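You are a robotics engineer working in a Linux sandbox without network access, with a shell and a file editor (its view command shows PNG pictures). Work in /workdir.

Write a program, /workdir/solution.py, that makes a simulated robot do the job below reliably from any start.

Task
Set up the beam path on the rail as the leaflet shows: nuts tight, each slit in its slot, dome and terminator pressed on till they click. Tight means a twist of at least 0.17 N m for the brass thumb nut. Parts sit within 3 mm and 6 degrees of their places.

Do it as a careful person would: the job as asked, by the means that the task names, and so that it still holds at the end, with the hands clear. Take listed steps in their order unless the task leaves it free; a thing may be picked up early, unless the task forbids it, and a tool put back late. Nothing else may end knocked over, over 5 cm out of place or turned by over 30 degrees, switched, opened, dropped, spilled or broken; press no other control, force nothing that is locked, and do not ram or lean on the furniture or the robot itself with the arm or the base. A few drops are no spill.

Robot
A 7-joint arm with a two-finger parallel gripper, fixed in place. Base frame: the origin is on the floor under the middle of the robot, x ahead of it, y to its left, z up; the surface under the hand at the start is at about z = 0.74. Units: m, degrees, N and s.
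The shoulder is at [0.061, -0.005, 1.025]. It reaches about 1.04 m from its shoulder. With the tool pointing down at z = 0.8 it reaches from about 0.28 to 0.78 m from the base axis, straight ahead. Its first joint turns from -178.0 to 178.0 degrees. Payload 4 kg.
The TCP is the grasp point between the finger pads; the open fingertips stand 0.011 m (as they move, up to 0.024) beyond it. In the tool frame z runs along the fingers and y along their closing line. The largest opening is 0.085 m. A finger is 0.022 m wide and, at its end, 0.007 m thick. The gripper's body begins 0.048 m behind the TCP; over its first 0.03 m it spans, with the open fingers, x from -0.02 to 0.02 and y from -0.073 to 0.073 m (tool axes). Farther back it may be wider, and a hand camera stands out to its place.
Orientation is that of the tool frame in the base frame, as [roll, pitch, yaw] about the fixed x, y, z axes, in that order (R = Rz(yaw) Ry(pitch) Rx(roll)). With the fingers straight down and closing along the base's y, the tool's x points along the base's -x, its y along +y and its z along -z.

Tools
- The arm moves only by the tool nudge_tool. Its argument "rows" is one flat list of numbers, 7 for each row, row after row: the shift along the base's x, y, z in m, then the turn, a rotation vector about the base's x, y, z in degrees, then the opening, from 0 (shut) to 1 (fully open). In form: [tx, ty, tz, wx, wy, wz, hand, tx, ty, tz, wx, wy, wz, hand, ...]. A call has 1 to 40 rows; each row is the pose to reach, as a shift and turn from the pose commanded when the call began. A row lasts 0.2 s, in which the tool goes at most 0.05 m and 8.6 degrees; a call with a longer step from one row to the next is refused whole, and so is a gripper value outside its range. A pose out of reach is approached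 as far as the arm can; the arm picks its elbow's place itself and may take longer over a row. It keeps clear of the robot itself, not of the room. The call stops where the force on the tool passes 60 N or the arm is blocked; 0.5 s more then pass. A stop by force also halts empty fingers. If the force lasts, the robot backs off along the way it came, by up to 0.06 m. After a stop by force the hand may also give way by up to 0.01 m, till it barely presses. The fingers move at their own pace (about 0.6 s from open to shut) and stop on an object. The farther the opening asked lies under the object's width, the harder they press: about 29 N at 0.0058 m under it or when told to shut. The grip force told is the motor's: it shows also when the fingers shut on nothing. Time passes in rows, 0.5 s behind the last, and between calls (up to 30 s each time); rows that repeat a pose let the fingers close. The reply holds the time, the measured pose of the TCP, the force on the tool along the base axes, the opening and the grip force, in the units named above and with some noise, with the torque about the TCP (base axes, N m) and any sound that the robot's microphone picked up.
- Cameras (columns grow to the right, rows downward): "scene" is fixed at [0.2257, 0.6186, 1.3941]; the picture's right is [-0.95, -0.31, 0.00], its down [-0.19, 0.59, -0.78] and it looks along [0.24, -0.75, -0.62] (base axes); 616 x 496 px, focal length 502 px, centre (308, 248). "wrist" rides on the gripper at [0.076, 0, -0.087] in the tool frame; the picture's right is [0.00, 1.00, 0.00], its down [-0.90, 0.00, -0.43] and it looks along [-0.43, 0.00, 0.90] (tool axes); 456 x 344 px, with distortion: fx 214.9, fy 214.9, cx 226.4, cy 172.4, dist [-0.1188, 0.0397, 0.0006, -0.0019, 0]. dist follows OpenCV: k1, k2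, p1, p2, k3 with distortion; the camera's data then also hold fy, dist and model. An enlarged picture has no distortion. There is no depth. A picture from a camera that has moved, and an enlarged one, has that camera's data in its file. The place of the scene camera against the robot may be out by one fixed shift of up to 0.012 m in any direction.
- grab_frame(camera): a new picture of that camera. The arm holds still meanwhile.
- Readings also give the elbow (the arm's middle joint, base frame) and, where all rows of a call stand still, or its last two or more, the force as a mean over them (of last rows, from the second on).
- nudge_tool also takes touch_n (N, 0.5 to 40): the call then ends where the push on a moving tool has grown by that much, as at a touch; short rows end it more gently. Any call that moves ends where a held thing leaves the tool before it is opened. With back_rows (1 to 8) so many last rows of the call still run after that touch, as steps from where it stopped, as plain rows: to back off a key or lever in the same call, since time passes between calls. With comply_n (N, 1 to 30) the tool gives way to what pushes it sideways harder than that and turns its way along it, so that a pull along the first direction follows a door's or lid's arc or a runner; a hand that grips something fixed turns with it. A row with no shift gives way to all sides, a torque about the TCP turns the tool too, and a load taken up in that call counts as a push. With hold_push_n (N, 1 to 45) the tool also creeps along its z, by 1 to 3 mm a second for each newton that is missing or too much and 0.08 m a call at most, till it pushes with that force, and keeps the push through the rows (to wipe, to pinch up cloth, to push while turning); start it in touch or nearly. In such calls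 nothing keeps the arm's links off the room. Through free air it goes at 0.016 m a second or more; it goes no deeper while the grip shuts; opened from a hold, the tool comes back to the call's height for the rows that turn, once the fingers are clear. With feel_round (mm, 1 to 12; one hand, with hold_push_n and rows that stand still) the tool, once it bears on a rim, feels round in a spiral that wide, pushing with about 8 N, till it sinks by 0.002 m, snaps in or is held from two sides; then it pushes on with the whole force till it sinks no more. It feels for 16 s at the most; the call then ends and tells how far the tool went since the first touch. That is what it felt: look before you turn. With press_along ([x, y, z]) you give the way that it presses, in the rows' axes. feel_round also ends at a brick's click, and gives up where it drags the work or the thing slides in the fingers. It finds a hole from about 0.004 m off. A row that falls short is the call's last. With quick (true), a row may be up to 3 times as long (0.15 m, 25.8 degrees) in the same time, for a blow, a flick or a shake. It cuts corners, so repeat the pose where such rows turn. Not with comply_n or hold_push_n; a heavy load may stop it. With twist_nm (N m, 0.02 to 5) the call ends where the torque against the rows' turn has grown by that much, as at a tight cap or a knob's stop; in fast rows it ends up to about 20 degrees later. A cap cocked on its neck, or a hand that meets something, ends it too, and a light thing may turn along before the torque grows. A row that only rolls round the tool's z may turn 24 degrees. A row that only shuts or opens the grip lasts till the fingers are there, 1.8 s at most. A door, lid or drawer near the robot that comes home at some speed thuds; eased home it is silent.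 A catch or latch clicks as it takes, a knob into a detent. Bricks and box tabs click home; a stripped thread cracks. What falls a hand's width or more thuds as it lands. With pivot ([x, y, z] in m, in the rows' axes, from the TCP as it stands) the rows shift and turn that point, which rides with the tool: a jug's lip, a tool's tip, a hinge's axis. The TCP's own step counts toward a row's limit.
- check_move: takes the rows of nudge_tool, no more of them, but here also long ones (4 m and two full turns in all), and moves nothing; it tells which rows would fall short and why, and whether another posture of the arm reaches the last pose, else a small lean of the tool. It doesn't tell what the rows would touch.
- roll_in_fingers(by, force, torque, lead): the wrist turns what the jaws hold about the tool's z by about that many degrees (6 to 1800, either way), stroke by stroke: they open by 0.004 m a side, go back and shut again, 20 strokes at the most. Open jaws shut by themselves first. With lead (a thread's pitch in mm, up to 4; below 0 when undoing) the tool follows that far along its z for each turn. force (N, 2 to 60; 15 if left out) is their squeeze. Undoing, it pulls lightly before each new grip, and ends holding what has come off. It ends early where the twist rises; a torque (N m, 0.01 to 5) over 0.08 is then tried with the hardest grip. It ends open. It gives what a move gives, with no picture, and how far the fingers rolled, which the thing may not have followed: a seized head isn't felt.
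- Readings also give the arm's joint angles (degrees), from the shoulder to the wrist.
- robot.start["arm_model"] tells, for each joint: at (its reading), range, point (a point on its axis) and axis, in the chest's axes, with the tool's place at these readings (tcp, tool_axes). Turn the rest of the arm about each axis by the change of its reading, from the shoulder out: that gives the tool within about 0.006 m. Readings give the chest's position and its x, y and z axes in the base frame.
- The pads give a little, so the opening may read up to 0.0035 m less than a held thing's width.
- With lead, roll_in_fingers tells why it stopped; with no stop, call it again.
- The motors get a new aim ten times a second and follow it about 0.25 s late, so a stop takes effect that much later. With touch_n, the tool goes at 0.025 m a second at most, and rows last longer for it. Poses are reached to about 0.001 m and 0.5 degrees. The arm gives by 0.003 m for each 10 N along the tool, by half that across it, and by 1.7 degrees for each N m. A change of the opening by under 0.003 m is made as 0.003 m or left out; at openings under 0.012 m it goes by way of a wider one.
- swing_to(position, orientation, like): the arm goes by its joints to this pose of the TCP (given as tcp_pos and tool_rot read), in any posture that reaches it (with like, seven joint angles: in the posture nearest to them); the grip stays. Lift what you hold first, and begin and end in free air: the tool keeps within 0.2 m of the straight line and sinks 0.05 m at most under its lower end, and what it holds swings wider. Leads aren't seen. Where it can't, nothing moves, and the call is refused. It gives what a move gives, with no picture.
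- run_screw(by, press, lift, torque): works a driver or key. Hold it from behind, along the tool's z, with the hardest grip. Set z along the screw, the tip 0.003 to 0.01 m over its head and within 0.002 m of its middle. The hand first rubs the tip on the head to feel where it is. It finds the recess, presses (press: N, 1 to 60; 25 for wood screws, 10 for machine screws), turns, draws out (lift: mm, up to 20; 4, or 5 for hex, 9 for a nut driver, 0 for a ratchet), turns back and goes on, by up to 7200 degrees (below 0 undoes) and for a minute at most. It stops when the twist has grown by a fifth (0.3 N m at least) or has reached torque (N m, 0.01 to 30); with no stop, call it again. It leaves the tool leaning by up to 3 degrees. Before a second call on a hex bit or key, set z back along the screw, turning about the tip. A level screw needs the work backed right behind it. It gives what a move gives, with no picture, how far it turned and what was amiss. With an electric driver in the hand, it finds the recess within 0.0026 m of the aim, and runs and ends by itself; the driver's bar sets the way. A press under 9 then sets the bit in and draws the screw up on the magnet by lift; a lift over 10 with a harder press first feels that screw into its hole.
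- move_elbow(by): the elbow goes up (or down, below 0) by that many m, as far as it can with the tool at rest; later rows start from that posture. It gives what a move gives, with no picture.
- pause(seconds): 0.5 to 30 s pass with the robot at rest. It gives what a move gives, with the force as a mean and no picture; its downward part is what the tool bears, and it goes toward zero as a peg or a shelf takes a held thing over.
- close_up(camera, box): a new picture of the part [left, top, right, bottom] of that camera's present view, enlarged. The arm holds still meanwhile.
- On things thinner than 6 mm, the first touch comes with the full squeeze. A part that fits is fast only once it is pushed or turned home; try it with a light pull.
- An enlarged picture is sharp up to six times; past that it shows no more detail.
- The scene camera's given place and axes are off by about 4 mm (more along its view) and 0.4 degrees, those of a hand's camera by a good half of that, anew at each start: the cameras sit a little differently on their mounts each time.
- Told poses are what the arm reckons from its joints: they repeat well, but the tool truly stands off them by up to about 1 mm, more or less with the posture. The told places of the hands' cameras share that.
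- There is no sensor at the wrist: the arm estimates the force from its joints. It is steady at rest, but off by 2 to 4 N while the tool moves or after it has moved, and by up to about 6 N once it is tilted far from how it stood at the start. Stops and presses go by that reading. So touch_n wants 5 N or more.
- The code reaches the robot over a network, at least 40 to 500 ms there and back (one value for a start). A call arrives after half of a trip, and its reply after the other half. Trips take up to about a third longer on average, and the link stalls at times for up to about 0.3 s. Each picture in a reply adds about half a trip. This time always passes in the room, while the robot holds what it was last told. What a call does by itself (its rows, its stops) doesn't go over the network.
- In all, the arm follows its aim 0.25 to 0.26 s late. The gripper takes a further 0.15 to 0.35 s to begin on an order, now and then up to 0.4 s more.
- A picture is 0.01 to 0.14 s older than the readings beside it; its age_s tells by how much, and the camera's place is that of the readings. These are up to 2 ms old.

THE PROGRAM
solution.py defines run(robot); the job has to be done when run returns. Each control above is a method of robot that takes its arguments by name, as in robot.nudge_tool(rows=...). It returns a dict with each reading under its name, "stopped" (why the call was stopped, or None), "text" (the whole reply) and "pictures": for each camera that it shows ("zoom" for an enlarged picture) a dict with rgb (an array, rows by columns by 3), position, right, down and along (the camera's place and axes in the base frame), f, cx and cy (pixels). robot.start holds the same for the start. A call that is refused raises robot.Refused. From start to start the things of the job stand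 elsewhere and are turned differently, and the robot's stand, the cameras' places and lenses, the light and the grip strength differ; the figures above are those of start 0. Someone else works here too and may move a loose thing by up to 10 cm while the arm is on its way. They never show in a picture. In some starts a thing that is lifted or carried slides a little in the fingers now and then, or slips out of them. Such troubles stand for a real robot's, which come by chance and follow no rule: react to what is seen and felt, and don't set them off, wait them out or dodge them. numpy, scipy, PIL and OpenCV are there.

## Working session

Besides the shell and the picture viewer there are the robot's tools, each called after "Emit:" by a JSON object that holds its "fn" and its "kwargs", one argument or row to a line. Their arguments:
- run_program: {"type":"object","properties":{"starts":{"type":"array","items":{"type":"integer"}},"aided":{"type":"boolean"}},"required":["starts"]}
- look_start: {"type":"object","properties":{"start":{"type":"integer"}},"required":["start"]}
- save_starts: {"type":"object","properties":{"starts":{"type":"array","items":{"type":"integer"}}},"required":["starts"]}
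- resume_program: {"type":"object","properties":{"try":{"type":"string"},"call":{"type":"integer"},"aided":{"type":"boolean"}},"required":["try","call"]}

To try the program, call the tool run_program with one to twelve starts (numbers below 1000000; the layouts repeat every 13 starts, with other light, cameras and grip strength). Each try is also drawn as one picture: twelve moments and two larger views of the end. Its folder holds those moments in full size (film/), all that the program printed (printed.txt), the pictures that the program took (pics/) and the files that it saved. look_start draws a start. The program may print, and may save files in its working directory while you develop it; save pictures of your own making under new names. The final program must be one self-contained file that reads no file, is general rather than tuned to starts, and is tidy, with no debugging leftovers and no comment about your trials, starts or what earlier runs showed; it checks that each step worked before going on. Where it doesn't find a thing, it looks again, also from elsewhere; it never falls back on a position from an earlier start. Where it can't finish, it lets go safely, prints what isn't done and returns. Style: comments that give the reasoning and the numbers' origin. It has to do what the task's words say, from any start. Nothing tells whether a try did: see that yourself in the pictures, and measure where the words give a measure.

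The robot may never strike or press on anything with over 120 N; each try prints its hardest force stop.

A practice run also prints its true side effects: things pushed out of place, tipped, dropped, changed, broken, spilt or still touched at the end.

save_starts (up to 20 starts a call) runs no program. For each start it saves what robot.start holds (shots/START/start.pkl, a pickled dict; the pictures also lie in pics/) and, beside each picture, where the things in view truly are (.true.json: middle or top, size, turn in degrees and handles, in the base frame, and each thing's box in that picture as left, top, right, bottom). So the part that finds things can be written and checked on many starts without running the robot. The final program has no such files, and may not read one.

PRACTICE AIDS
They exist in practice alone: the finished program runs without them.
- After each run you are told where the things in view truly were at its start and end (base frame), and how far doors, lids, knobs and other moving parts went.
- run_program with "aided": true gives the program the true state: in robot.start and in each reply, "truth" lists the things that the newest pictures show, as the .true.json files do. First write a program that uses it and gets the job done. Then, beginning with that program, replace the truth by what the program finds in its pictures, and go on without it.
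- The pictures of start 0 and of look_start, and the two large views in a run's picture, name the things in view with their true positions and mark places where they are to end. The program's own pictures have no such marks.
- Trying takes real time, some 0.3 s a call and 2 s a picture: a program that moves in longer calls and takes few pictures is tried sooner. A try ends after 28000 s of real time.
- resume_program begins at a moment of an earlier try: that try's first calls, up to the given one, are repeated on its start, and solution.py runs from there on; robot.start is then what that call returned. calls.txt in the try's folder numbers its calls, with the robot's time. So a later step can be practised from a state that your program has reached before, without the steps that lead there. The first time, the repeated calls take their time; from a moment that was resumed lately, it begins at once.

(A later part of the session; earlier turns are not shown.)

```bash
cd /workdir && for d in runs/01[5-9]* runs/02*; do [ -f $d/log.txt ] && awk -v d=$(basename $d) '/INJECT/{inj=1} /TROUBLE.*slipped/{ if(!inj){getline n; getline m; print d, $0, "|", n, m}; inj=0}' $d/log.txt | cut -c1-220; done; cat dev/src/d_find.py
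```

```text
019_start54 [71 212s] TROUBLE the silver part slipped out of the fingers | [71 212s] STATE silver [71 212s] hunt silver [ 0.51  -0.011  0.814]
019_start59 [343 1872s] TROUBLE the yellow part slipped out of the fingers | [343 1872s] STATE yellow [343 1872s] hunt yellow [0.36  0.411 0.856]
019_start59 [496 2280s] TROUBLE the powder part slipped out of the fingers | [496 2280s] STATE powder [496 2280s] hunt powder [0.554 0.109 0.832]
020_start55 [321 1613s] TROUBLE the yellow part slipped out of the fingers | [321 1613s] STATE yellow [321 1613s] hunt yellow [ 0.488 -0.228  0.871]
020_start56 [186 2285s] TROUBLE the silver part slipped out of the fingers | [186 2285s] STATE silver [186 2285s] hunt silver [ 0.421 -0.042  0.785]
022_start6 [150 477s] TROUBLE the detector part slipped out of the fingers | [150 477s] STATE detector [150 477s] hunt detector [0.581 0.107 0.806]
023_start11 [1355 4476s] TROUBLE the screen part slipped out of the fingers | [1355 4476s] STATE screen [1355 4476s] hunt screen [ 0.368 -0.006  0.756]
023_start9 [133 500s] TROUBLE the stage part slipped out of the fingers | [133 500s] STATE stage [133 500s] hunt stage [ 0.379 -0.136  0.779]

# ------------------------------------------------------------------ finding the small parts

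# The colour that gives each kind of part away; the slits are named after theirs.
MARK = {"nut": "brass", "powder": "pink", "dome": "amber", "terminator": "dark"}


def level_picture(view, image, xs, ys, z):
    """An image of the view, redrawn as a map of the level z (rows along y, columns along x)."""
    T = view.T
    K = np.array([[view.f, 0, view.c[0]], [0, view.f, view.c[1]], [0, 0, 1]])
    grid = np.c_[[xs[1] - xs[0], 0, 0], [0, ys[1] - ys[0], 0], np.array([xs[0], ys[0], z]) - T[:3, 3]]
    H = K @ T[:3, :3].T @ grid
    level = cv2.warpPerspective(image, H, (len(xs), len(ys)), flags=cv2.INTER_LINEAR | cv2.WARP_INVERSE_MAP)
    level[H[2, 0] * np.arange(len(xs)) + H[2, 1] * np.arange(len(ys))[:, None] + H[2, 2] < 0.02] = 0
    return level


def by_station(views):
    groups = {}
    for view in views:
        groups.setdefault(id(view.shift), []).append(view)
    return list(groups.values())


class Votes:
    """A grid of points over the table, each with how well the stations agree on its colour."""

    def __init__(self, views, low, high, step=2.5 * MM):
        self.stations, self.step = by_station(views), step
        self.xs, self.ys = (np.arange(low[i], high[i], step) for i in (0, 1))
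        self.zs = np.arange(low[2], high[2], 2 * step)
        self.points = np.stack(np.meshgrid(self.zs, self.ys, self.xs, indexing="ij")[::-1], -1)
        self.seen_by = self._sum("clear")

    def _sum(self, colour):
        return np.array([sum(np.max([level_picture(v, v.colour(colour), self.xs, self.ys, z) for v in group], 0)
                             for group in self.stations) for z in self.zs])

    def peaks(self, colour, known):
        """The separate spots of a colour that lie in none of the known things, the best first."""
        # Squaring favours what all stations agree on over the streak that one leaves along its rays.
        votes = (self._sum(colour) / np.maximum(self.seen_by, 2)) ** 2
        for thing in known:
            near = (votes > 0.02) & (np.linalg.norm(self.points - thing.centre, axis=-1) < thing.shape.radius + 0.004)
            votes[near] *= thing.distance(self.points[near]) > 1.5 * MM
        blobs = ndimage.gaussian_filter(votes, (0.8, 1.6, 1.6), mode="constant")
        if colour in ("dark", "white"):     # the floor and the leaflet have these too, but in sheets
            blobs -= 1.2 * ndimage.gaussian_filter(votes, (0.8, 6, 6), mode="nearest")
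        while blobs.max() > 0.04:
            spot = self.points.reshape(-1, 3)[blobs.argmax()]
            near = np.nonzero(np.linalg.norm(self.points - spot, axis=-1) < 0.025)
            points = self.points[near]
            blobs[near] *= np.linalg.norm(points - spot, axis=1) > 0.017
            for _ in range(3):
                spot = np.average(points, 0, votes[near] * (np.linalg.norm(points - spot, axis=1) < 0.014) + 1e-9)
            yield spot


def directions(count):
    """Evenly spread unit vectors, from straight up to straight down."""
    z = np.linspace(1, -1, count)
    a = np.arange(count) * np.pi * (3 - 5 ** 0.5)
    return np.c_[np.sqrt(1 - z * z) * np.cos(a), np.sqrt(1 - z * z) * np.sin(a), z]


@functools.cache
def symmetries(kind):
    """The turns after which a part looks, and fits, the same."""
    count = 24 if SHAPES[kind].round else 2 if kind in WINDOWS else 1
    return np.array([flat_pose(0, 0, 0, 360 * k / count) for k in range(count)])


@functools.cache
def attitudes(kind):
    """All the ways that a part may lie, some 15 degrees apart."""
    rolls = [turn(UP, a) for a in range(0, 360 // len(symmetries(kind)), 15)]
    return np.array([rotation_between(UP, d) @ roll for d in directions(180) for roll in rolls])


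def closest_views(views, point, radius):
    """From each station the picture that shows the most round a point; the sharper one if several do."""
    best = []
    for group in by_station(views):
        def merit(view):
            room = np.minimum(view.project(point), view.size - view.project(point)).min() * view.pixel_size(point)
            return min(room, radius) - view.pixel_size(point)
        view = max(group, key=merit)
        if view.inside(view.project(point)):
            best.append(view)
    return best


def colour_match(thing, views, others):
    """How well the colours of a thing's surface show in the pictures."""
    shape, got, asked = thing.shape, 0.0, 1e-6
    for colour in set(shape.skin_colours):
        index = np.flatnonzero(shape.skin_colours == colour)
        stride = 1 + len(index) // 80
        points, normals = apply(thing.T, shape.skin[index[::stride]]), shape.skin_normals[index[::stride]] @ thing.T[:3, :3].T
        for view in views:
            pixels = view.project(points)
            weight = np.maximum(np.sum(normals * unit(view.eye - points), 1), 0) * stride * (0.15 if colour == "grey" else 1)
            weight *= view.clear[view.cells(pixels)] & view.inside(pixels, 0) & ~hidden_by(others, points, view.eye, 0.5 * MM)
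            got, asked = got + weight @ view.colour_map(colour)[view.cells(pixels)] / 255, asked + weight.sum()
    return got / asked


def clearance(shape, poses, others):
    """How far (m) each pose stays off the table and other things; below 0, how deep it lies in them."""
    points = apply_each(poses, shape.feelers).reshape(-1, 3)
    gaps = [points[:, 2] - TABLE] + [other.shape.gaps(other.local(points), 5 * MM) for other in others]
    return np.min(gaps, 0).reshape(len(poses), -1).min(1)


def neighbours_of(thing, others):
    return [o for o in others if o is not thing and o.distance(thing.centre[None])[0] < thing.shape.radius + 0.06]


def likeness(thing, views, others):
    """0 to 1: how well edges and colours together bear a pose out."""
    others = neighbours_of(thing, others)
    support, length = edge_support(thing, views, others, 0.45 * MM)
    sunk = min(clearance(thing.shape, thing.T[None], others)[0], 0)
    usual = {"screen": 0.75, "detector": 0.87}.get(thing.name, 1)       # dark, rounded edges show less well than the others'
    return float(support / usual * colour_match(thing, views, others) * length / (length + 30) * np.exp(-(sunk / 0.005) ** 2))


def drawn(weights, count):
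    """Indices of so many samples, drawn evenly by their weights, and the weight that each stands for."""
    total = np.cumsum(weights)
    return np.searchsorted(total, (np.arange(count) + 0.5) / count * total[-1]), total[-1] / count


ASPECTS = directions(300)


@functools.cache
def aspects(shape):
    """What shows from each of the ASPECTS: edge samples and their length (mm), surface samples and their area."""
    rows = []
    for way in ASPECTS:
        eye = shape.centre + 0.25 * way
        edges, _ = shape.visible_edges(eye)
        points, across = shape.points[edges] / MM, np.cross(shape.tangents[edges], way)
        length, across = shape.length[edges] * np.linalg.norm(across, axis=1) + 1e-6, unit(across)
        # Edges that fall together in the picture share the credit for the one line that shows there.
        aside, along = (points @ axes.T - np.sum(points * axes, 1) for axes in (across, np.cross(across, way)))
        crowd = np.sum(np.exp(-aside ** 2 / 1.5) * np.maximum(1 - np.abs(along) / length, 0) * (across @ across.T) ** 8, 1)
        some, length = drawn(length / np.maximum(crowd, 1), 72)
        rows.append((edges[some], length, *drawn(np.maximum(shape.skin_normals @ way, 0) * shape.skin_areas * ~shape.hides(shape.skin, eye), 48)))
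    return [np.array(column) for column in zip(*rows)]


class Sight:
    """One view's say on many poses of a shape round a spot, with the known things in the way."""

    def __init__(self, shape, view, spot, others):
        self.shape, self.view, self.scale = shape, view, view.pixel_size(spot)
        colours, self.colour_of = np.unique(shape.skin_colours, return_inverse=True)
        self.colour_maps, self.plain = np.array([view.colour_map(colour) for colour in colours]), np.isin(shape.skin_colours, ("grey", "bright"))
        self.depth, step = np.full(view.clear.shape, 9.0, np.float32), math.ceil(MM / self.scale)
        low, high = (np.clip(view.project(spot) + side * 1.8 * shape.radius / self.scale, 0, view.size).astype(int) for side in (-1, 1))
        pixels = np.stack(np.meshgrid(*(np.arange(a, b, step) + (step - 1) / 2 for a, b in zip(low, high))), -1)
        rays, part = view.rays(pixels.reshape(-1, 2)), self.depth[low[1]:high[1], low[0]:high[0]]
        for other in others:
            depth = (other.cast(view.eye, rays) * (rays @ view.T[:3, 2]) + 2 * MM).reshape(pixels.shape[:2])
            np.minimum(part, depth.repeat(step, 0).repeat(step, 1)[:part.shape[0], :part.shape[1]], out=part)
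        self.depth *= cv2.erode(np.uint8(view.clear), np.ones((5, 5), np.uint8), borderValue=0)

    def _looked_up(self, points):
        cells = self.view.cells(points[..., :2] / points[..., 2:] * self.view.f + self.view.c)
        return cells, points[..., 2] < self.depth[cells]

    def merit(self, poses, blur):
        """The mm of edge that show, less a toll on all that should; 3 mm² of the right colour count as one more."""
        shape, poses = self.shape, inverse(self.view.T) @ poses
        nearest = np.argmin((apply_each(poses, shape.centre[None]) @ poses[:, :3, :3])[:, 0] @ ASPECTS.T, 1)
        edges, length, skin, area = (column[nearest] for column in aspects(shape))
        points, tangents = apply_each(poses, shape.points[edges]), shape.tangents[edges] @ poses[:, :3, :3].transpose(0, 2, 1)
        cells, shown = self._looked_up(points)
        ways = way_of(tangents[..., :2] - points[..., :2] * tangents[..., 2:] / points[..., 2:])
        merit = length * np.sum(shown * (self.view.edge_maps(blur * MM / self.scale)[(ways, *cells)] / 100 - 0.15), 1)
        cells, shown = self._looked_up(apply_each(poses, shape.skin[skin]))
        fits = self.colour_maps[(self.colour_of[skin], *cells)] / 255
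        fits = np.where(self.plain[skin], (fits - 1) / 2, fits - 0.5)       # grey is everywhere, so it earns nothing
        return merit + 0.3 * area * np.sum(shown * fits, 1) * (not self.plain.all())     # bare metal has only its edges to go by


def mark_of(kind):
    """The middle of a part's telling colour."""
    return SHAPES[kind].skin[SHAPES[kind].skin_colours == MARK.get(kind, kind)].mean(0)


def distinct(poses, scores, kind, most, degrees):
    """The best of the poses that differ by some degrees, or by as much in their place."""
    kept, least, shape = [], math.cos(math.radians(degrees)), SHAPES[kind]
    middles = apply_each(poses, shape.centre[None])[:, 0]
    for k in np.argsort(-scores):
        same = (poses[kept, :3, 2] @ poses[k, :3, 2] > least) & ((poses[kept, :3, 0] @ (poses[k] @ symmetries(kind))[:, :3, 0].T).max(1) > least)
        if not (same & (np.linalg.norm(middles[kept] - middles[k], axis=1) < math.radians(degrees) * shape.radius)).any():
            kept.append(k)
            if len(kept) == most:
                break
    return poses[kept]


def best_pose(kind, spot, views, others, guesses=(), vague=False):
    """The part whose telling colour lies at a spot, or whose middle lies vaguely there, in its likeliest pose."""
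    shape = SHAPES[kind]
    mark, views = shape.centre if vague else mark_of(kind), closest_views(views, spot, max(shape.radius, 0.03))
    others = [o for o in others if o.distance(spot[None])[0] < shape.radius + 0.055]
    sights = [Sight(shape, view, spot, others) for view in views]
    resting = np.array([flat_pose(0, 0, TABLE, yaw) @ rest for rest, _ in rests(kind) for yaw in range(0, 360, 10)])
    ups = (resting[::36, None] @ symmetries(kind))[..., 2, :3].reshape(-1, 3)        # which way is up in a part that rests

    def merit(poses, blur):
        """Beside what the pictures say: a part neither sinks into things nor floats, and mostly lies on one of its faces."""
        if len(poses) > 4000:
            return np.r_[merit(poses[:4000], blur), merit(poses[4000:], blur)]
        gap, up = clearance(shape, poses, others) / MM, poses[:, 2, :3]
        tipped = np.degrees(np.abs(np.arcsin(up[:, 2:].clip(-1, 1)) - np.arcsin(ups[:, 2].clip(-1, 1))) if shape.round
                            else np.arccos((up @ ups.T).clip(-1, 1))).min(1)
        return (sum(sight.merit(poses, blur) for sight in sights) * 3 / max(len(sights), 1)
                - 12 / blur * np.maximum(-gap - 0.7, 0) - 6 * np.clip(gap - 1, 0, 4) + 15 / (1 + (tipped / 4) ** 2))

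    # The spot's height is its least certain side, so resting poses are also tried on the table, behind it from each view.
    R = np.concatenate([attitudes(kind), resting[:, :3, :3]])
    poses, marks = [pose(spot - R @ mark, R), np.reshape(guesses, (-1, 4, 4))], apply_each(resting, mark[None])[:, 0]
    for view in views:
        poses.append(pose(view.on_level(view.project(spot), marks[:, 2:]) - marks, np.tile(np.eye(3), (len(marks), 1, 1))) @ resting)
    poses, scatter = np.concatenate(poses), Tether(Thing(kind, shape, np.eye(4)), 1.5, min(6, 0.19 / shape.radius), pose(mark)).scatter
    if vague:
        rng, coarse = np.random.default_rng(0), max(shape.radius / 0.016, 1.6)
        poses = poses[rng.integers(len(poses), size=round(8e5 * shape.radius))]
        poses[:, :3, 3] += rng.normal(size=(len(poses), 3)) * 0.17 * shape.radius
        poses = distinct(poses, merit(poses, 1.5 * coarse), kind, 150, 12)
        poses, _ = climb(merit, poses, scatter, [(size * coarse, coarse) for size in (0.8, 0.6, 0.4, 0.4)])
    stages = (1, 1.6), (1, 1.6), (0.7, 1.6), (0.7, 0.8), (0.5, 0.8), (0.5, 0.8), (0.35, 0.8), (0.3, 0.5), (0.2, 0.5)
    poses, scores = climb(merit, distinct(poses, merit(poses, 2.5), kind, 20, 20), scatter, stages)
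    found = [Thing(kind, shape, T) for T in distinct(poses, scores, kind, 4, 10)]
    for thing in found:
        fit([Tether(thing, 1, 4)], views, (0.8, 0.5), others, most=200)
    thing = found[merit(np.array([thing.T for thing in found]), 0.5).argmax()]
    fit([Tether(thing, 1, 4)], views, (0.6, 0.4), others)
    thing.likeness = likeness(thing, views, others)
    return thing


# ------------------------------------------------------------------ finding what stands upright

class Maps:
    """The pictures redrawn as maps of levels over the table, in which templates are slid about."""

    def __init__(self, views, low, high, step):
        self.stations, self.step = by_station(views), step
        self.xs, self.ys = (np.arange(low[i], high[i], step) for i in (0, 1))
        self.smooth, self.maps = {}, {}
        self.ground = np.stack(np.broadcast_arrays(self.xs, self.ys[:, None], TABLE), -1)
        self.allowed = np.ones(self.ground.shape[:2], bool)         # where a thing may be

    def _drawn(self, group, image_of, z):
        """One station's pictures on one level, and where they show anything."""
        drawn, shown = 0, np.zeros((len(self.ys), len(self.xs)), np.float32)
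        for view in sorted(group, key=lambda v: v.f):
            clear = level_picture(view, view.colour("clear"), self.xs, self.ys, z) > 0.99
            level = level_picture(view, image_of(view), self.xs, self.ys, z)
            drawn, shown = np.where(clear.reshape(clear.shape + (1,) * (level.ndim - 2)), level, drawn), np.maximum(shown, clear)
        return drawn, cv2.erode(shown, np.ones((3, 3)))

    def _smooth(self, view):
        if view not in self.smooth:
            sigma = max(0.35 * self.step * view.f / (view.eye[2] - TABLE), 0.3)
            self.smooth[view] = cv2.GaussianBlur(view.rgb.astype(np.float32), (0, 0), sigma)
        return self.smooth[view]

    def _edges(self, level):
        strength, shares, _ = edge_ways(*(cv2.Sobel(level, cv2.CV_32F, *d, scale=0.125) for d in ((1, 0), (0, 1))))
        return saturate(strength / 1.5) * np.array(shares)

    def get(self, what, level):
        """The map (in percent) of a colour or of "edges" at a level (counted in steps); 20 where nothing is seen."""
        if (what, level) not in self.maps:
            total, count = 0.2 * 0.1, 0.1
            for group in self.stations:
                image_of = self._smooth if what == "edges" else lambda view: view.colour(what)
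                drawn, shown = self._drawn(group, image_of, TABLE + level * self.step)
                total, count = total + shown * (self._edges(drawn) if what == "edges" else drawn), count + shown
            self.maps[what, level] = np.uint8(100 * total / count + 0.5)
        return self.maps[what, level]

    def search(self, shape, z, others, facing):
        """The three best poses of a shape standing clear of others at height z, by its level edges and its top's colours.
        If it is known to be facing the robot, its x points away from there."""
        eye = shape.centre + [0, 0, 5.0]
        edges, _ = shape.visible_edges(eye)
        edges = edges[np.abs(shape.tangents[edges, 2]) < 0.9]
        rng = np.random.default_rng(0)
        edges = rng.choice(edges, min(110, len(edges)), False, shape.length[edges] / shape.length[edges].sum())
        top = np.flatnonzero((shape.skin_normals[:, 2] > 0.4) & ~shape.hides(shape.skin, eye))
        top = rng.choice(top, min(50, len(top)), False)
        points = np.vstack([shape.points[edges], shape.skin[top]])
        levels = np.round((points[:, 2] + z - TABLE) / self.step).astype(int)
        pad = int(np.abs(points).max() * 1.5 / self.step) + 2
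        kinds = ["edges"] * len(edges) + list(shape.skin_colours[top])
        maps = {key: np.pad(m, [(0, 0)] * (m.ndim - 2) + [(pad, pad)] * 2, constant_values=20)
                for key in set(zip(kinds, levels)) for m in [self.get(*key)]}
        rows, columns = len(self.ys), len(self.xs)
        best, best_yaw = np.zeros((rows, columns), np.float32), np.zeros((rows, columns))
        for yaw in np.linspace(0, 360, int(np.clip(4.5 * shape.radius / self.step, 60, 150)), endpoint=False):
            offsets = np.round(points @ turn(UP, yaw).T / self.step).astype(int) + pad
            ways = way_of(shape.tangents[edges] @ turn(UP, yaw).T)
            sums = np.zeros((2, rows, columns), np.uint16)
            for k, (i, j, _) in enumerate(offsets):
                layer = maps[kinds[k], levels[k]]
                sums[int(k >= len(edges))] += (layer[ways[k]] if k < len(edges) else layer)[j:j + rows, i:i + columns]
            score = sums[0] / np.float32(len(edges)) * (sums[1] / np.float32(len(top)) + 10)
            if facing:
                score *= np.abs(wrapped(np.degrees(np.arctan2(self.ys[:, None], self.xs)) - yaw)) < 75
            best_yaw[score > best] = yaw
            best = np.maximum(best, score)
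        peaks = np.argwhere((best == cv2.dilate(best, np.ones((7, 7)))) & self.allowed)
        peaks = sorted(peaks, key=lambda peak: -best[tuple(peak)])[:40]
        poses = np.array([flat_pose(self.xs[i], self.ys[j], z, best_yaw[j, i]) for j, i in peaks])
        return poses[clearance(shape, poses, others) > -2.2 * self.step][:3] if peaks else []


def find_upright(kind, maps, views, heights, others, tilt=0.01, rest=np.eye(4), model=None):
    """A thing at its likeliest places, the best first, standing (or lying as rest says) at one of these heights."""
    model = model or SHAPES[kind]
    shape, results = Shape.joined([(model, rest)]), []
    facing = kind in ("leaflet", "mat")     # their writing is meant to be read from the robot's side
    for z in heights:
        for T in maps.search(shape, z, others, facing):
            for flip in (0,) if model.round or facing else (0, 180):        # outlines are often alike after half a turn
                thing = Thing(kind, model, T @ pose(shape.centre) @ flat_pose(0, 0, 0, flip) @ pose(-shape.centre) @ rest)
                near = closest_views(views, thing.centre, shape.radius) or views
                fit([Tether(thing, (10, 10, tilt), (tilt, tilt, 5))], near, np.array([1.5, 1, 0.6, 0.4]) * maps.step / MM, others, most=250)
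                thing.likeness = likeness(thing, near, others)
                results.append(thing)
    for thing in sorted(results, key=lambda thing: -thing.likeness)[:2]:        # a fit may have settled one edge off
        near, give = closest_views(views, thing.centre, shape.radius) or views, 0.7 * maps.step / MM
        other = thing.at(thing.T)
        refit(Tether(other, (give, give, tilt), (tilt, tilt, 1)), near, others, 250, 0.6 * give)
        other.likeness = likeness(other, near, others)
        results.append(other)
    return sorted(results, key=lambda thing: -thing.likeness) or [Thing(kind, model, np.eye(4))]


def find_by_outline(kind, maps, views, others):
    """A part standing on the bench, a tray or the rail; or else fallen over there; or else leaning on something."""
    found, enough = [], 0.5 if kind in STATIONS or kind == "screen" else 0.6
    for rest in [np.eye(4)] + [rest for rest, _ in rests(kind) if rest[2, 2] < 0.99]:
        thing, *worse = find_upright(kind, maps, views, TABLE + np.array([8, 0, RAIL_HEIGHT]) * MM, others, 3, rest)
        near = closest_views(views, thing.centre, thing.shape.radius) or views
        fit([Tether(thing, 2, 3)], near, (1.2, 0.8, 0.6, 0.45), others)
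        thing.likeness = likeness(thing, near, others)
        log("    outline", kind, rest[2, :3], thing.likeness, thing.centre)  # dev
        if thing.likeness > enough:
            return thing
        found += [thing] + worse
    seeds = []
    for thing in sorted(found, key=lambda t: -t.likeness):
        if thing.likeness and len(seeds) < 4 and all(np.linalg.norm(thing.centre - seed) > 0.35 * thing.shape.radius for seed in seeds):
            seeds.append(thing.centre)
            found.append(best_pose(kind, thing.centre, views, others, vague=True))
            log("    leaning", kind, found[-1].likeness, found[-1].centre, found[-1].T[2, :3])  # dev
            if found[-1].likeness > enough:
                break
    return max(found, key=lambda thing: thing.likeness)


@functools.cache
def rests(kind):
    """The ways that a part can rest on the level z = 0, with the angle that would tip it: the most upright first."""
    shape, found = SHAPES[kind], {}
    weights = [ConvexHull(corners).volume for _, corners in shape.solids]
    middle = np.average([(corners.min(0) + corners.max(0)) / 2 for _, corners in shape.solids], 0, weights)
    for plane in np.unique(ConvexHull(shape.corners).equations.round(5), axis=0):
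        R = rotation_between(plane[:3], -UP)
        corners = (shape.corners - middle) @ R.T
        height = -corners[:, 2].min()
        face = corners[corners[:, 2] < 0.05 * MM - height, :2]
        margin = -ConvexHull(face, qhull_options="QJ").equations[:, 2].max() if len(face) > 2 else 0
        way = tuple(np.round([plane[2]] if shape.round else [plane[2], *np.abs(plane[:2])] if kind in WINDOWS else plane[:3], 1))
        if margin > 0.04 * height and way not in found:
            found[way] = pose(height * UP - R @ middle, R), np.degrees(np.arctan2(margin, height))
    return sorted(found.values(), key=lambda rest: -rest[0][2, 2])
```

View /workdir/runs/023_start11/film.png

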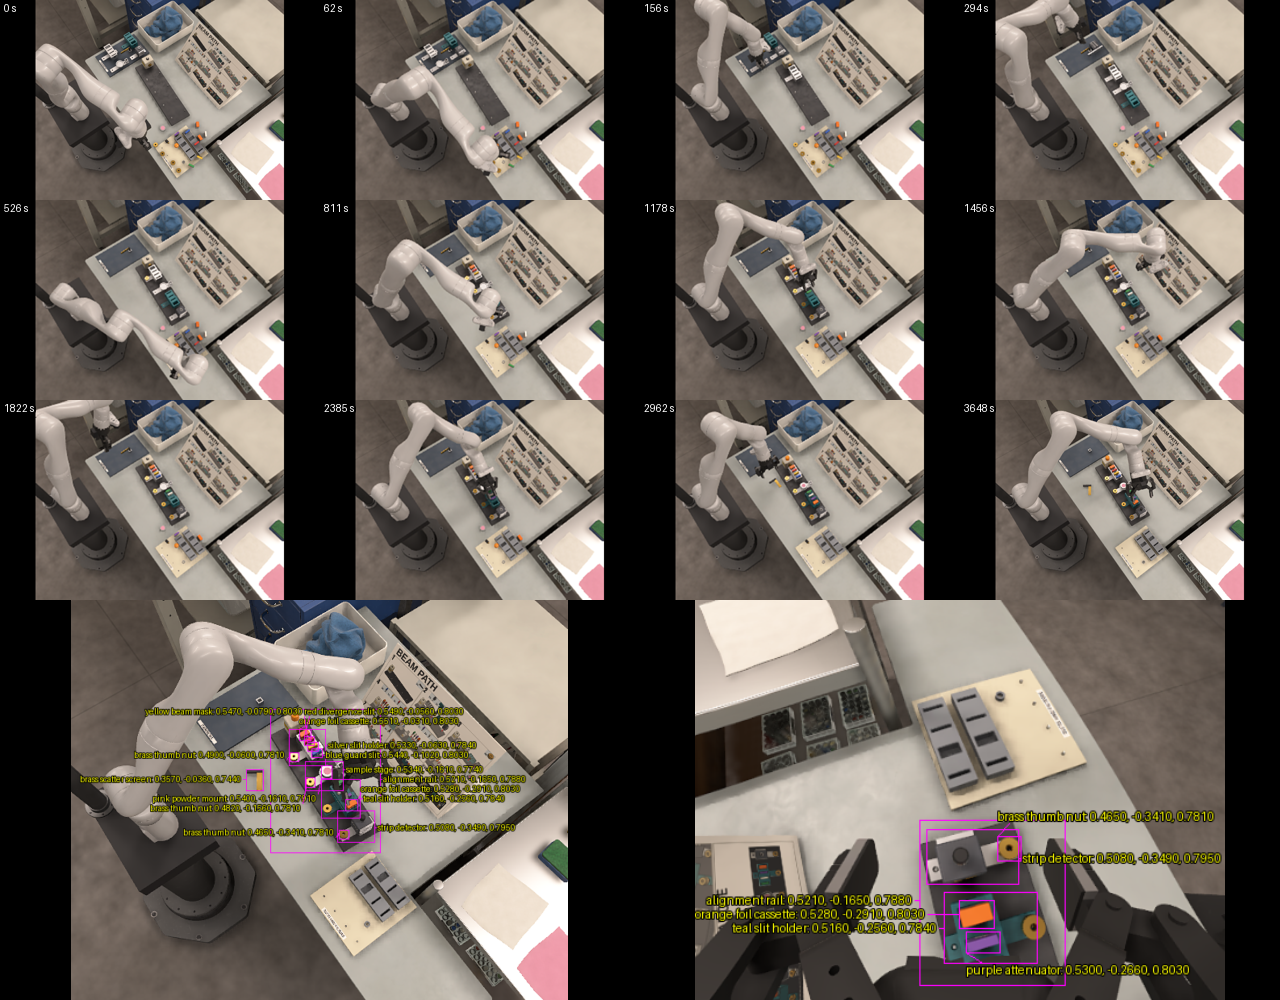

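```bash
cd /workdir && awk -F'[][ ]' '$2>=619 && $2<=650' runs/023_start11/log.txt | cut -c1-230 | grep -v "outline\|leaning" | head -50; cat dev/mont.py | head -30; ls runs/023_start11/o6[34]*
```

```text
[619 1962s]   parked at [ 0.3  0.2 -0. ] [-3.  -0.2  5.4]
[622 1966s] confirm white was 0.43 now 0.571 moved [ 0.1 -0.1 -0.1] 0.66
[622 1966s] STATE white
[622 1966s] take white cost 8.69 lean in part 45 lean 40 tip [-4.3  0.  35.7] 30 42
[624 1969s] confirm white was 0.43 now 0.486 moved [-0.2 -0.5 -0.2] 0.275
[626 1974s]   at grasp: touched False [ 0.3  0.2 -0.6] 0.28 joints [-77.5  53.9 -15.9 100.8 -23.8  54.3 -35.8] force [-0.7 -1.7  0.9]
[627 1975s]   width 30.1 of 30 force [-1.  -0.8  1.3]
[628 1976s]   held white support 0.81 0.81  change in tool [ 0.   0.5 -0. ] [-0.3  0.2  0.7]
[631 1989s]   held white support 0.89 0.90  change in tool [-0.1  0.3  0.6] [ 0.1 -0.3  0. ]
[632 1990s] rail support 0.779 moved [-0.   0.4  0.2] 0.0346
[634 1993s]   held white support 0.85 0.75  change in tool [-0.   0.1  0.2] [0.2 0.  0.2]
[635 1995s] rail support 0.71 moved [ 0.3 -0.2  0.2] 0.0326
[636 1996s]   lined up [-0.  -0.  30.3] joints [  13.1   46.    22.    96.2   39.9   50.1 -120.6] force [-0.8  0.8 -0.9]
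[637 2011s]   touched True off seat [-0.3 -0.2  8.1] force [-0.7  0.4  0.7] 
[638 2067s]   felt round 
[639 2073s]   touched True off seat [-7.9 -0.   0.7] force [-1.4  0.3  1.1] 
[642 2078s] rail support 0.414 moved [-0.4 -0.  -0.3] 0.0292
[642 2078s] confirm white was 0.43 now 0.029 moved [ 0.1  1.4 -0.8] 2.49
[648 2091s]   elbow 0.016 [-31.6  31.  -23.6  84.5  28.1  66.4  80. ]
[649 2092s] confirm white was 0.43 now 0.0589 moved [ 0.9  1.9 -3.3] 2.56
[649 2094s]   candidates [('white', 0.1), ('white', 0.0), ('white', 0.0), ('white', 0.0), ('white', 0.14), ('white', 0.0)]
[649 2106s]   candidates [('white', 0.13)]
[649 2109s]   candidates [('white', 0.1), ('white', 0.0), ('white', 0.0), ('white', 0.0), ('white', 0.14), ('white', 0.0)]
[649 2109s] STATE white
[649 2109s] hunt white [ 0.532 -0.243  0.803]
import sys,cv2,numpy as np
# usage: mont.py out cols scale files...
out,cols,sc=sys.argv[1],int(sys.argv[2]),float(sys.argv[3])
ims=[cv2.imread(f) for f in sys.argv[4:]]
ims=[cv2.resize(i,None,fx=sc,fy=sc,interpolation=cv2.INTER_CUBIC if sc>1 else cv2.INTER_AREA) for i in ims]
h=max(i.shape[0] for i in ims);w=max(i.shape[1] for i in ims)
rows=(len(ims)+cols-1)//cols
M=np.zeros((rows*h,cols*w,3),np.uint8)
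for k,i in enumerate(ims):
    M[k//cols*h:k//cols*h+i.shape[0],k%cols*w:k%cols*w+i.shape[1]]=i
    cv2.putText(M,sys.argv[4+k].split('/')[-1][:-4],(k%cols*w+3,k//cols*h+12),0,0.4,(0,255,255),1)
cv2.imwrite(out,M)
runs/023_start11/o631_86_held.jpg
runs/023_start11/o632_87_over.jpg
runs/023_start11/o634_88_held.jpg
runs/023_start11/o635_89_over.jpg
runs/023_start11/o642_90_confirm.jpg
runs/023_start11/o649_91_confirm.jpg
```

```bash
cd /workdir && cat dev/src/c_view.py | cut -c1-240
```

```text
# ------------------------------------------------------------------ pictures and edge fitting

def camera_pose(picture):
    return pose(picture["position"], np.c_[picture["right"], picture["down"], picture["along"]])


class Mount:
    """How a camera truly sits against its told pose (in its own frame), and how it sees the table."""

    def __init__(self, metres, degrees):
        self.error, self.table_colour = np.eye(4), np.full(3, 165.0)
        self.spread = np.r_[[metres] * 3, [np.radians(degrees)] * 3]


class View:
    """One picture as a pinhole image, with the things that ride in front of the lens.

    Pictures from one station share one shift: the error of the arm's told pose there.
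    """

    def __init__(self, picture, mount, hand=(), shift=None):
        self.mount, self.hand, self.shift = mount, list(hand), np.zeros(3) if shift is None else shift
        self.told = camera_pose(picture)
        # The told centre counts from the picture's corner; OpenCV counts from the first pixel's middle.
        self.f, self.c = float(picture["f"]), np.array([picture["cx"], picture["cy"]]) - 0.5
        self.rgb = np.ascontiguousarray(picture["rgb"])
        self.size = np.array(self.rgb.shape[1::-1])
        self.dist = picture.get("dist")
        if self.dist is not None:
            K = np.array([[self.f, 0, self.c[0]], [0, picture.get("fy", self.f), self.c[1]], [0, 0, 1]])
            self.rgb = cv2.undistort(self.rgb, K, np.asarray(self.dist, float))
        self._colours, self._edge_maps = {}, {}

    @property
    def T(self):
        return shifted(self.told @ self.mount.error, self.shift)

    @property
    def eye(self):
        return self.T[:3, 3]

    def project(self, points):
        T = self.T
        q = (np.asarray(points) - T[:3, 3]) @ T[:3, :3]
        return q[..., :2] / np.maximum(q[..., 2:], 1e-3) * self.f + self.c

    def rays(self, pixels):
        xy = (np.asarray(pixels, float) - self.c) / self.f
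        return unit(np.concatenate([xy, np.ones(xy.shape[:-1] + (1,))], -1)) @ self.T[:3, :3].T

    def on_level(self, pixels, z):
        rays = self.rays(pixels)
        return self.eye + rays * (z - self.eye[2]) / np.minimum(rays[..., 2:], -1e-3)

    def inside(self, pixels, border=2):
        return np.all((pixels >= border) & (pixels <= self.size - 1 - border), -1)

    def cells(self, pixels):
        """Rows and columns for looking pixel positions up in a map."""
        cells = np.clip(pixels + 0.5, 0, self.size - 1).astype(int)
        return cells[..., 1], cells[..., 0]

    def pixel_size(self, point):
        return abs((point - self.eye) @ self.T[:3, 2]) / self.f

    def may_show(self, thing):
        middle, corner = self.rays([self.size / 2, (0, 0)])
        to_thing = thing.centre - self.eye
        half_width = np.degrees(np.arcsin(min(1.0, thing.shape.radius / np.linalg.norm(to_thing))))
        return half_width >= 90 or angle_between(middle, to_thing) < half_width + 1.2 * angle_between(middle, corner)

    def shows(self, point, border=0.0):
        point = np.asarray(point)
        return bool(self.inside(self.project(point), border / self.pixel_size(point))
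                    and not hidden_by(self.hand, point[None], self.eye)[0])

    def gradient(self):
        smooth = cv2.GaussianBlur(self.rgb.astype(np.float32), (0, 0), 0.8)
        return [cv2.Sobel(smooth, cv2.CV_32F, *d, scale=0.125) for d in ((1, 0), (0, 1))]

    def edge_strength(self, pixels, normals):
        """Colour change across a line at these pixels, less the change along it (levels a pixel)."""
        gx, gy = (sample(g, pixels) for g in self.gradient)
        nx, ny = normals[..., :1], normals[..., 1:]
        across, along = gx * nx + gy * ny, gy * nx - gx * ny
        return np.sqrt(np.maximum(np.mean(across * across - along * along, -1), 0))

    def edge_maps(self, blur):
        """For each of the WAYS that an edge may run: how much better than by chance (in percent) one is found
        at each pixel, give or take some pixels of blur. In print and other clutter, chance is high."""
        blur = 2 ** int(np.clip(round(math.log2(blur)), 0, 4))
        if blur not in self._edge_maps:
            strength, shares, normals = edge_ways(*self.gradient)
            pixels = np.float32(np.indices(self.size).T)
            crest = (strength > sample(strength, pixels + normals)) & (strength >= sample(strength, pixels - normals))
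            maps = []
            for share in shares:
                near = np.minimum(cv2.GaussianBlur(crest * saturate(strength) * share, (0, 0), blur) * 2.5 * blur, 1)
                maps.append(np.int8(100 * (near - cv2.blur(near, (10 * blur + 1,) * 2))))
            self._edge_maps[blur] = np.array(maps)
        return self._edge_maps[blur]

    def clear(self):
        """Mask of the pixels that the hand leaves free."""
        mask = np.ones(self.rgb.shape[:2], np.uint8)
        for corners in (apply(thing.T, corners) for thing in self.hand for _, corners in thing.shape.solids):
            if ((corners - self.eye) @ self.T[:3, 2]).min() > 0.005:
                cv2.fillConvexPoly(mask, cv2.convexHull(np.round(self.project(corners)).astype(np.int32)), 0)
        return cv2.erode(mask, np.ones((5, 5), np.uint8)) > 0

    def colour(self, name):
        return self.colour_map(name) / np.float32(255)

    def colour_map(self, name):
        """How well each pixel fits a named colour, 0 to 255; "clear" is whatever the hand leaves free."""
        if name not in self._colours:
            rgb = cv2.GaussianBlur(self.rgb.astype(np.float32), (0, 0), 0.9)
            # Balancing on the table (a faintly green grey) takes out the light's and camera's cast.
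            fits = 1 if name == "clear" else colour_fit(name, rgb * np.float32([0.60, 0.62, 0.61] / self.mount.table_colour), rgb > 249)
            self._colours[name] = np.uint8(255 * fits * self.clear)
        return self._colours[name]


WAYS = 8                                    # directions that edges are sorted into


def edge_ways(gx, gy):
    """From a picture's colour gradients: the strength of its edges, their shares in the WAYS, and their normals."""
    even, mixed = np.mean(gy * gy - gx * gx, -1), -2 * np.mean(gx * gy, -1)
    square = np.hypot(even, mixed) + 1e-6
    shares = [np.maximum((even * math.cos(a) + mixed * math.sin(a)) / square, 0) ** 2 for a in np.arange(WAYS) * 2 * np.pi / WAYS]
    along = np.arctan2(mixed, even) / 2
    return np.sqrt(square), shares, np.stack([-np.sin(along), np.cos(along)], -1)


def way_of(tangents):
    return np.round(heading(tangents) / 180 * WAYS).astype(int) % WAYS


# Hue (degrees) and saturation ranges, read off balanced pictures of the parts. The dome is "amber".
HUES = {"pink": (331, 356, 0.19, 0.46), "red": (354, 371, 0.42, 0.95), "orange": (14, 25, 0.48, 1), "amber": (24.5, 35, 0.5, 1),
        "brass": (35, 44.5, 0.42, 0.84), "yellow": (42.3, 49, 0.6, 1), "green": (108, 148, 0.3, 0.9), "teal": (165, 200, 0.3, 1),
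        "blue": (212, 234, 0.42, 0.9), "purple": (252, 282, 0.25, 0.75), "cream": (36, 62, 0.085, 0.26),
        "navy": (197, 229, 0.11, 0.33), "white": (20, 66, 0.03, 0.1)}


def within(values, low, high, soft):
    return np.clip(np.minimum(values - low, high - values) / soft + 0.5, 0, 1)


def colour_fit(name, rgb, clipped):
    """0 to 1 for each balanced pixel, on a scale where the table's value is 0.62."""
    if name in HUES:
        # A clipped channel may be any brighter, so it gets what this colour would have beside the next channel.
        low, high, pale, strong = HUES[name]
        typical = cv2.cvtColor(np.float32([[[(low + high) / 2 % 360, (pale + strong) / 2, 1]]]), cv2.COLOR_HSV2RGB)[0, 0]
        glaring = clipped.any(-1)
        light, unknown = rgb[glaring] / typical, clipped[glaring]
        light = np.where(unknown.all(1), light.max(1), light[np.arange(len(light)), np.argmax(typical * ~unknown, 1)])
        rgb[glaring] = np.maximum(rgb[glaring], light[:, None] * typical * unknown)
    hue, saturation, value = np.moveaxis(cv2.cvtColor(rgb, cv2.COLOR_RGB2HSV), -1, 0)
    if name == "dark":
        return within(value, -1, 0.27, 0.12) * within(saturation * value, -1, 0.06, 0.04)
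    if name == "slate":                     # the rail: lighter than black where it mirrors the ceiling, and less brown than the floor
        return within(value, 0.12, 0.42, 0.1) * within(saturation * value, -1, 0.028, 0.02)
    if name == "grey":
        return within(saturation * value, -1, 0.15, 0.06)
    if name == "white":                     # ivory: too pale for its hue to be read, but warmer than the table
        red, green, blue = np.moveaxis(cv2.GaussianBlur(rgb, (0, 0), 1.2) + 1e-3, -1, 0)
        return within(red / green, 0.988, 1.07, 0.016) * within(blue / green, 0.91, 0.995, 0.025) * within(value, 0.42, 9, 0.45)
    if name == "bright":                    # bare metal, which may mirror anything pale
        return within(saturation * value, -1, 0.15, 0.06) * within(value, 0.36, 9, 0.2)
    if name == "table":
        return within(saturation, -1, 0.1, 0.03) * within(value, 0.48, 0.74, 0.06)
    if name == "bore":
        return within(value, -1, 0.36, 0.2)
    fits = within(wrapped(hue - (low + high) / 2), (low - high) / 2, (high - low) / 2, 2.5)
    return fits * within(saturation, pale, strong + 0.05 * (strong == 1), min(pale / 2, 0.1)) * within(value, 0.1, 1.4, 0.08)


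def sample(image, pixels):
    """Bilinear samples of an image at pixel positions of any array shape."""
    flat = np.asarray(pixels, np.float32).reshape(-1, 2)
    rows = -(-len(flat) // 256)
    padded = np.zeros((max(rows, 1) * 256, 2), np.float32)
    padded[:len(flat)] = flat
    values = cv2.remap(image, padded.reshape(-1, 256, 2), None, cv2.INTER_LINEAR, borderMode=cv2.BORDER_REPLICATE)
    return values.reshape((-1,) + image.shape[2:])[:len(flat)].reshape(np.shape(pixels)[:-1] + image.shape[2:])


def saturate(strength):
    """0 to 1: an edge of 3 levels a pixel stands clear of the cameras' grain (about 1)."""
    return strength ** 2 / (strength ** 2 + 9.0)


class Trace:
    """The edges of a thing that one view shows, and where the picture has them."""

    def __init__(self, thing, view, others=(), most=500):
        self.thing, self.view, shape = thing, view, thing.shape
        self.index = np.zeros(0, int)
        if not view.may_show(thing):
            return
        index, _ = shape.visible_edges(thing.local(view.eye))
        points = apply(thing.T, shape.points[index])
        seen = view.inside(view.project(points), 4)
        index, points = index[seen], points[seen]
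        stride = max(1, len(index) // most)
        index, points = index[::stride], points[::stride]
        hidden = hidden_by(others, points, view.eye, 0.4 * MM) | hidden_by(view.hand, points, view.eye)
        self.index = index[~hidden]
        self.stride = stride

    def place(self):
        shape, T = self.thing.shape, self.thing.T
        self.points = apply(T, shape.points[self.index])
        self.pixels = self.view.project(self.points)
        step = self.view.project(self.points + 1e-4 * shape.tangents[self.index] @ T[:3, :3].T) - self.pixels
        self.scale = self.view.pixel_size(self.points.mean(0))
        self.normals, self.ways = unit(step[:, ::-1] * [1, -1]), way_of(step)
        # An edge counts by the length (mm) that it has in the picture, so one seen end-on hardly counts.
        self.length = shape.length[self.index] * self.stride * np.linalg.norm(step, axis=1) * self.scale / 1e-4

    def measure(self, reach):
        """Offsets (pixels) to the likeliest edge within reach (m) of each sample, and their weights."""
        self.place()
        reach = max(reach / self.scale, 1.3)
        steps = np.arange(-math.ceil(2 * reach) - 1, math.ceil(2 * reach) + 2.0)
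        line = self.pixels[:, None] + steps[:, None] * self.normals[:, None]
        g = self.view.edge_strength(line, self.normals[:, None]) * self.view.inside(line, 1)
        left, mid, right = g[:, :-2], g[:, 1:-1], g[:, 2:]
        peak = (mid > left) & (mid >= right)
        offset = steps[1:-1] + np.clip(0.5 * (left - right) / np.minimum(left - 2 * mid + right, -1e-6), -0.5, 0.5)
        nearness = np.exp(-0.5 * (offset / reach) ** 2)
        best = np.argmax(peak * saturate(mid) * (mid + 1) ** 0.3 * nearness, 1)
        rows = np.arange(len(best))
        self.offset = offset[rows, best]
        self.found = (peak * saturate(mid) * nearness)[rows, best]
        self.reach = reach


def traces_of(thing, views, others=(), most=500):
    others = [o for o in others if o is not thing]
    return [t for t in (Trace(thing, view, others, most) for view in views) if len(t.index) >= 6]


def edge_support(thing, views, others=(), reach=0.35 * MM, way=None):
    """The share of the thing's expected edges that do show, and their length in mm.
    If a way is given, edges count only as far as they would show a shift along it."""
    found = total = 0.0
    for trace in traces_of(thing, views, others):
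        trace.measure(reach)
        length = trace.length
        if way is not None:
            length = length * np.sum(trace.normals * unit(trace.view.project(trace.points + MM * way) - trace.pixels), 1) ** 2
        found, total = found + trace.found @ length, total + length.sum()
    return found / max(total, 1e-9), total


class Tether:
    """Holds a thing to its present pose in a fit, by standard deviations (mm, degrees) along and
    about the axes of a frame; unless given, these are the base's axes through the thing's middle."""

    def __init__(self, thing, shift, degrees, frame=None):
        self.thing, self.prior = thing, thing.T.copy()
        T = inverse(pose(thing.centre) if frame is None else frame) @ thing.T
        R = T[:3, :3]
        moves = np.block([[R, np.cross(T[:3, 3], R.T).T], [np.zeros((3, 3)), R]])
        moves /= np.r_[np.broadcast_to(shift, 3) * MM, np.radians(np.broadcast_to(degrees, 3))][:, None]
        self.stiffness, self.scatter = moves.T @ moves, np.linalg.inv(moves)


def fit(tethers, views, reaches, others=(), mounts=(), most=500):
    """Move tethered things (and camera mounts) till their edges lie on the pictures' edges.

    Robust Gauss-Newton, two steps for each search reach (mm). The arm's told pose errs by some
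    tenths of a millimetre with the posture, so while a mount is fitted, every station that
    pictures were taken from may shift by that much as well.
    """
    things = [tether.thing for tether in tethers]
    stations = list({id(view.shift): view.shift for view in views}.values()) if mounts else []
    first_mount, first_station = 6 * len(things), 6 * (len(things) + len(mounts))
    size = first_station + 3 * len(stations)
    stiffness = linalg.block_diag(*[t.stiffness for t in tethers], *[np.diag(m.spread ** -2.0) for m in mounts],
                                  *[np.eye(3) / (0.4 * MM) ** 2] * len(stations))
    for reach in reaches:
        traces = [(k, trace) for k, thing in enumerate(things)
                  for trace in traces_of(thing, views, list(others) + list(things), most)]
        for _ in range(2):
            away = [to_twist(inverse(t.prior) @ t.thing.T) for t in tethers]
            away = np.concatenate(away + [to_twist(m.error) for m in mounts] + stations)
            H, b = stiffness.copy(), -stiffness @ away
            for k, trace in traces:
                trace.measure(reach * MM)
                view, T = trace.view, trace.view.T
                q = (trace.points - T[:3, 3]) @ T[:3, :3]
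                n = trace.normals
                in_camera = np.c_[n, -np.sum(n * q[:, :2], 1) / q[:, 2]] * (view.f / q[:, 2:])
                in_base = in_camera @ T[:3, :3].T
                in_thing = in_base @ things[k].T[:3, :3]
                J = np.zeros((len(q), size))
                J[:, 6 * k:6 * k + 6] = np.c_[in_thing, np.cross(things[k].shape.points[trace.index], in_thing)]
                if view.mount in mounts:
                    i = first_mount + 6 * list(mounts).index(view.mount)
                    J[:, i:i + 6] = -np.c_[in_camera, np.cross(q, in_camera)]
                    i = first_station + 3 * [id(s) for s in stations].index(id(view.shift))
                    J[:, i:i + 3] = -in_base
                # Errors along an edge go together: 4 mm count as one reading, a picture as 15 at most.
                weight = trace.found * trace.length / 4.0
                weight = weight / (1 + weight.sum() / 15.0) / (0.6 * trace.reach) ** 2
                H += J.T @ (J * weight[:, None])
                b += J.T @ (weight * trace.offset)
            step = np.linalg.solve(H, b)
            for k, thing in enumerate(things):
                thing.T = thing.T @ from_twist(step[6 * k:6 * k + 6])
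            for k, mount in enumerate(mounts):
                mount.error = mount.error @ from_twist(step[first_mount + 6 * k:first_mount + 6 * k + 6])
            for k, shift in enumerate(stations):
                shift += step[first_station + 3 * k:first_station + 3 * k + 3]


def climb(merit, poses, scatter, stages):
    """Improve each pose by a random walk. A stage is the size of its steps, and the blur (mm) that they are judged with."""
    rng, rows = np.random.default_rng(0), np.arange(len(poses))
    for size, blur in stages:
        steps = size * rng.normal(size=(len(poses), 24, 6)) @ scatter.T
        steps[:, 0] = 0
        tried = poses[:, None] @ from_twist(steps.reshape(-1, 6)).reshape(len(poses), -1, 4, 4)
        scores = merit(tried.reshape(-1, 4, 4), blur).reshape(len(poses), -1)
        poses, scores = tried[rows, scores.argmax(1)], scores.max(1)
    return poses, scores


def refit(tether, views, others=(), most=500, blur=1.2):
    """Move a thing to where most of its edges show, within some three times its tether's give.

    fit() follows the nearest edges, and these parts have many parallel ones a millimetre or two apart.
    So many poses are compared first, with a small handicap for straying, and fit() only does the last bit.
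    """
    thing, traces = tether.thing, traces_of(tether.thing, views, others, 250)
    for trace in traces:
        trace.place()

    def merit(poses, blur):
        found = sum(t.view.edge_maps(blur * MM / t.scale)[(t.ways, *t.view.cells(t.view.project(
            apply_each(poses, thing.shape.points[t.index]))))] @ t.length for t in traces) / sum(t.length.sum() for t in traces)
        away = to_twist(inverse(tether.prior) @ poses)
        return found - 2.5 * np.log1p(np.sum(away @ tether.stiffness * away, 1) / 2)

    if traces:
        poses = tether.prior @ from_twist(np.random.default_rng(0).normal(size=(800, 6)) * np.linspace(0, 2, 800)[:, None] @ tether.scatter.T)
        poses = poses[np.r_[0, np.argsort(-merit(poses, blur))[:7]]]
        stages = [(0.5, blur), (0.35, blur)] + [(size, max(blur / 2, 0.5)) for size in (0.35, 0.25, 0.2)] + [(0.15, 0.4), (0.1, 0.4)]
        poses, scores = climb(merit, poses, tether.scatter, stages)
        thing.T = poses[scores.argmax()]
        fit([tether], views, (0.7, 0.45), others, most=most)
```

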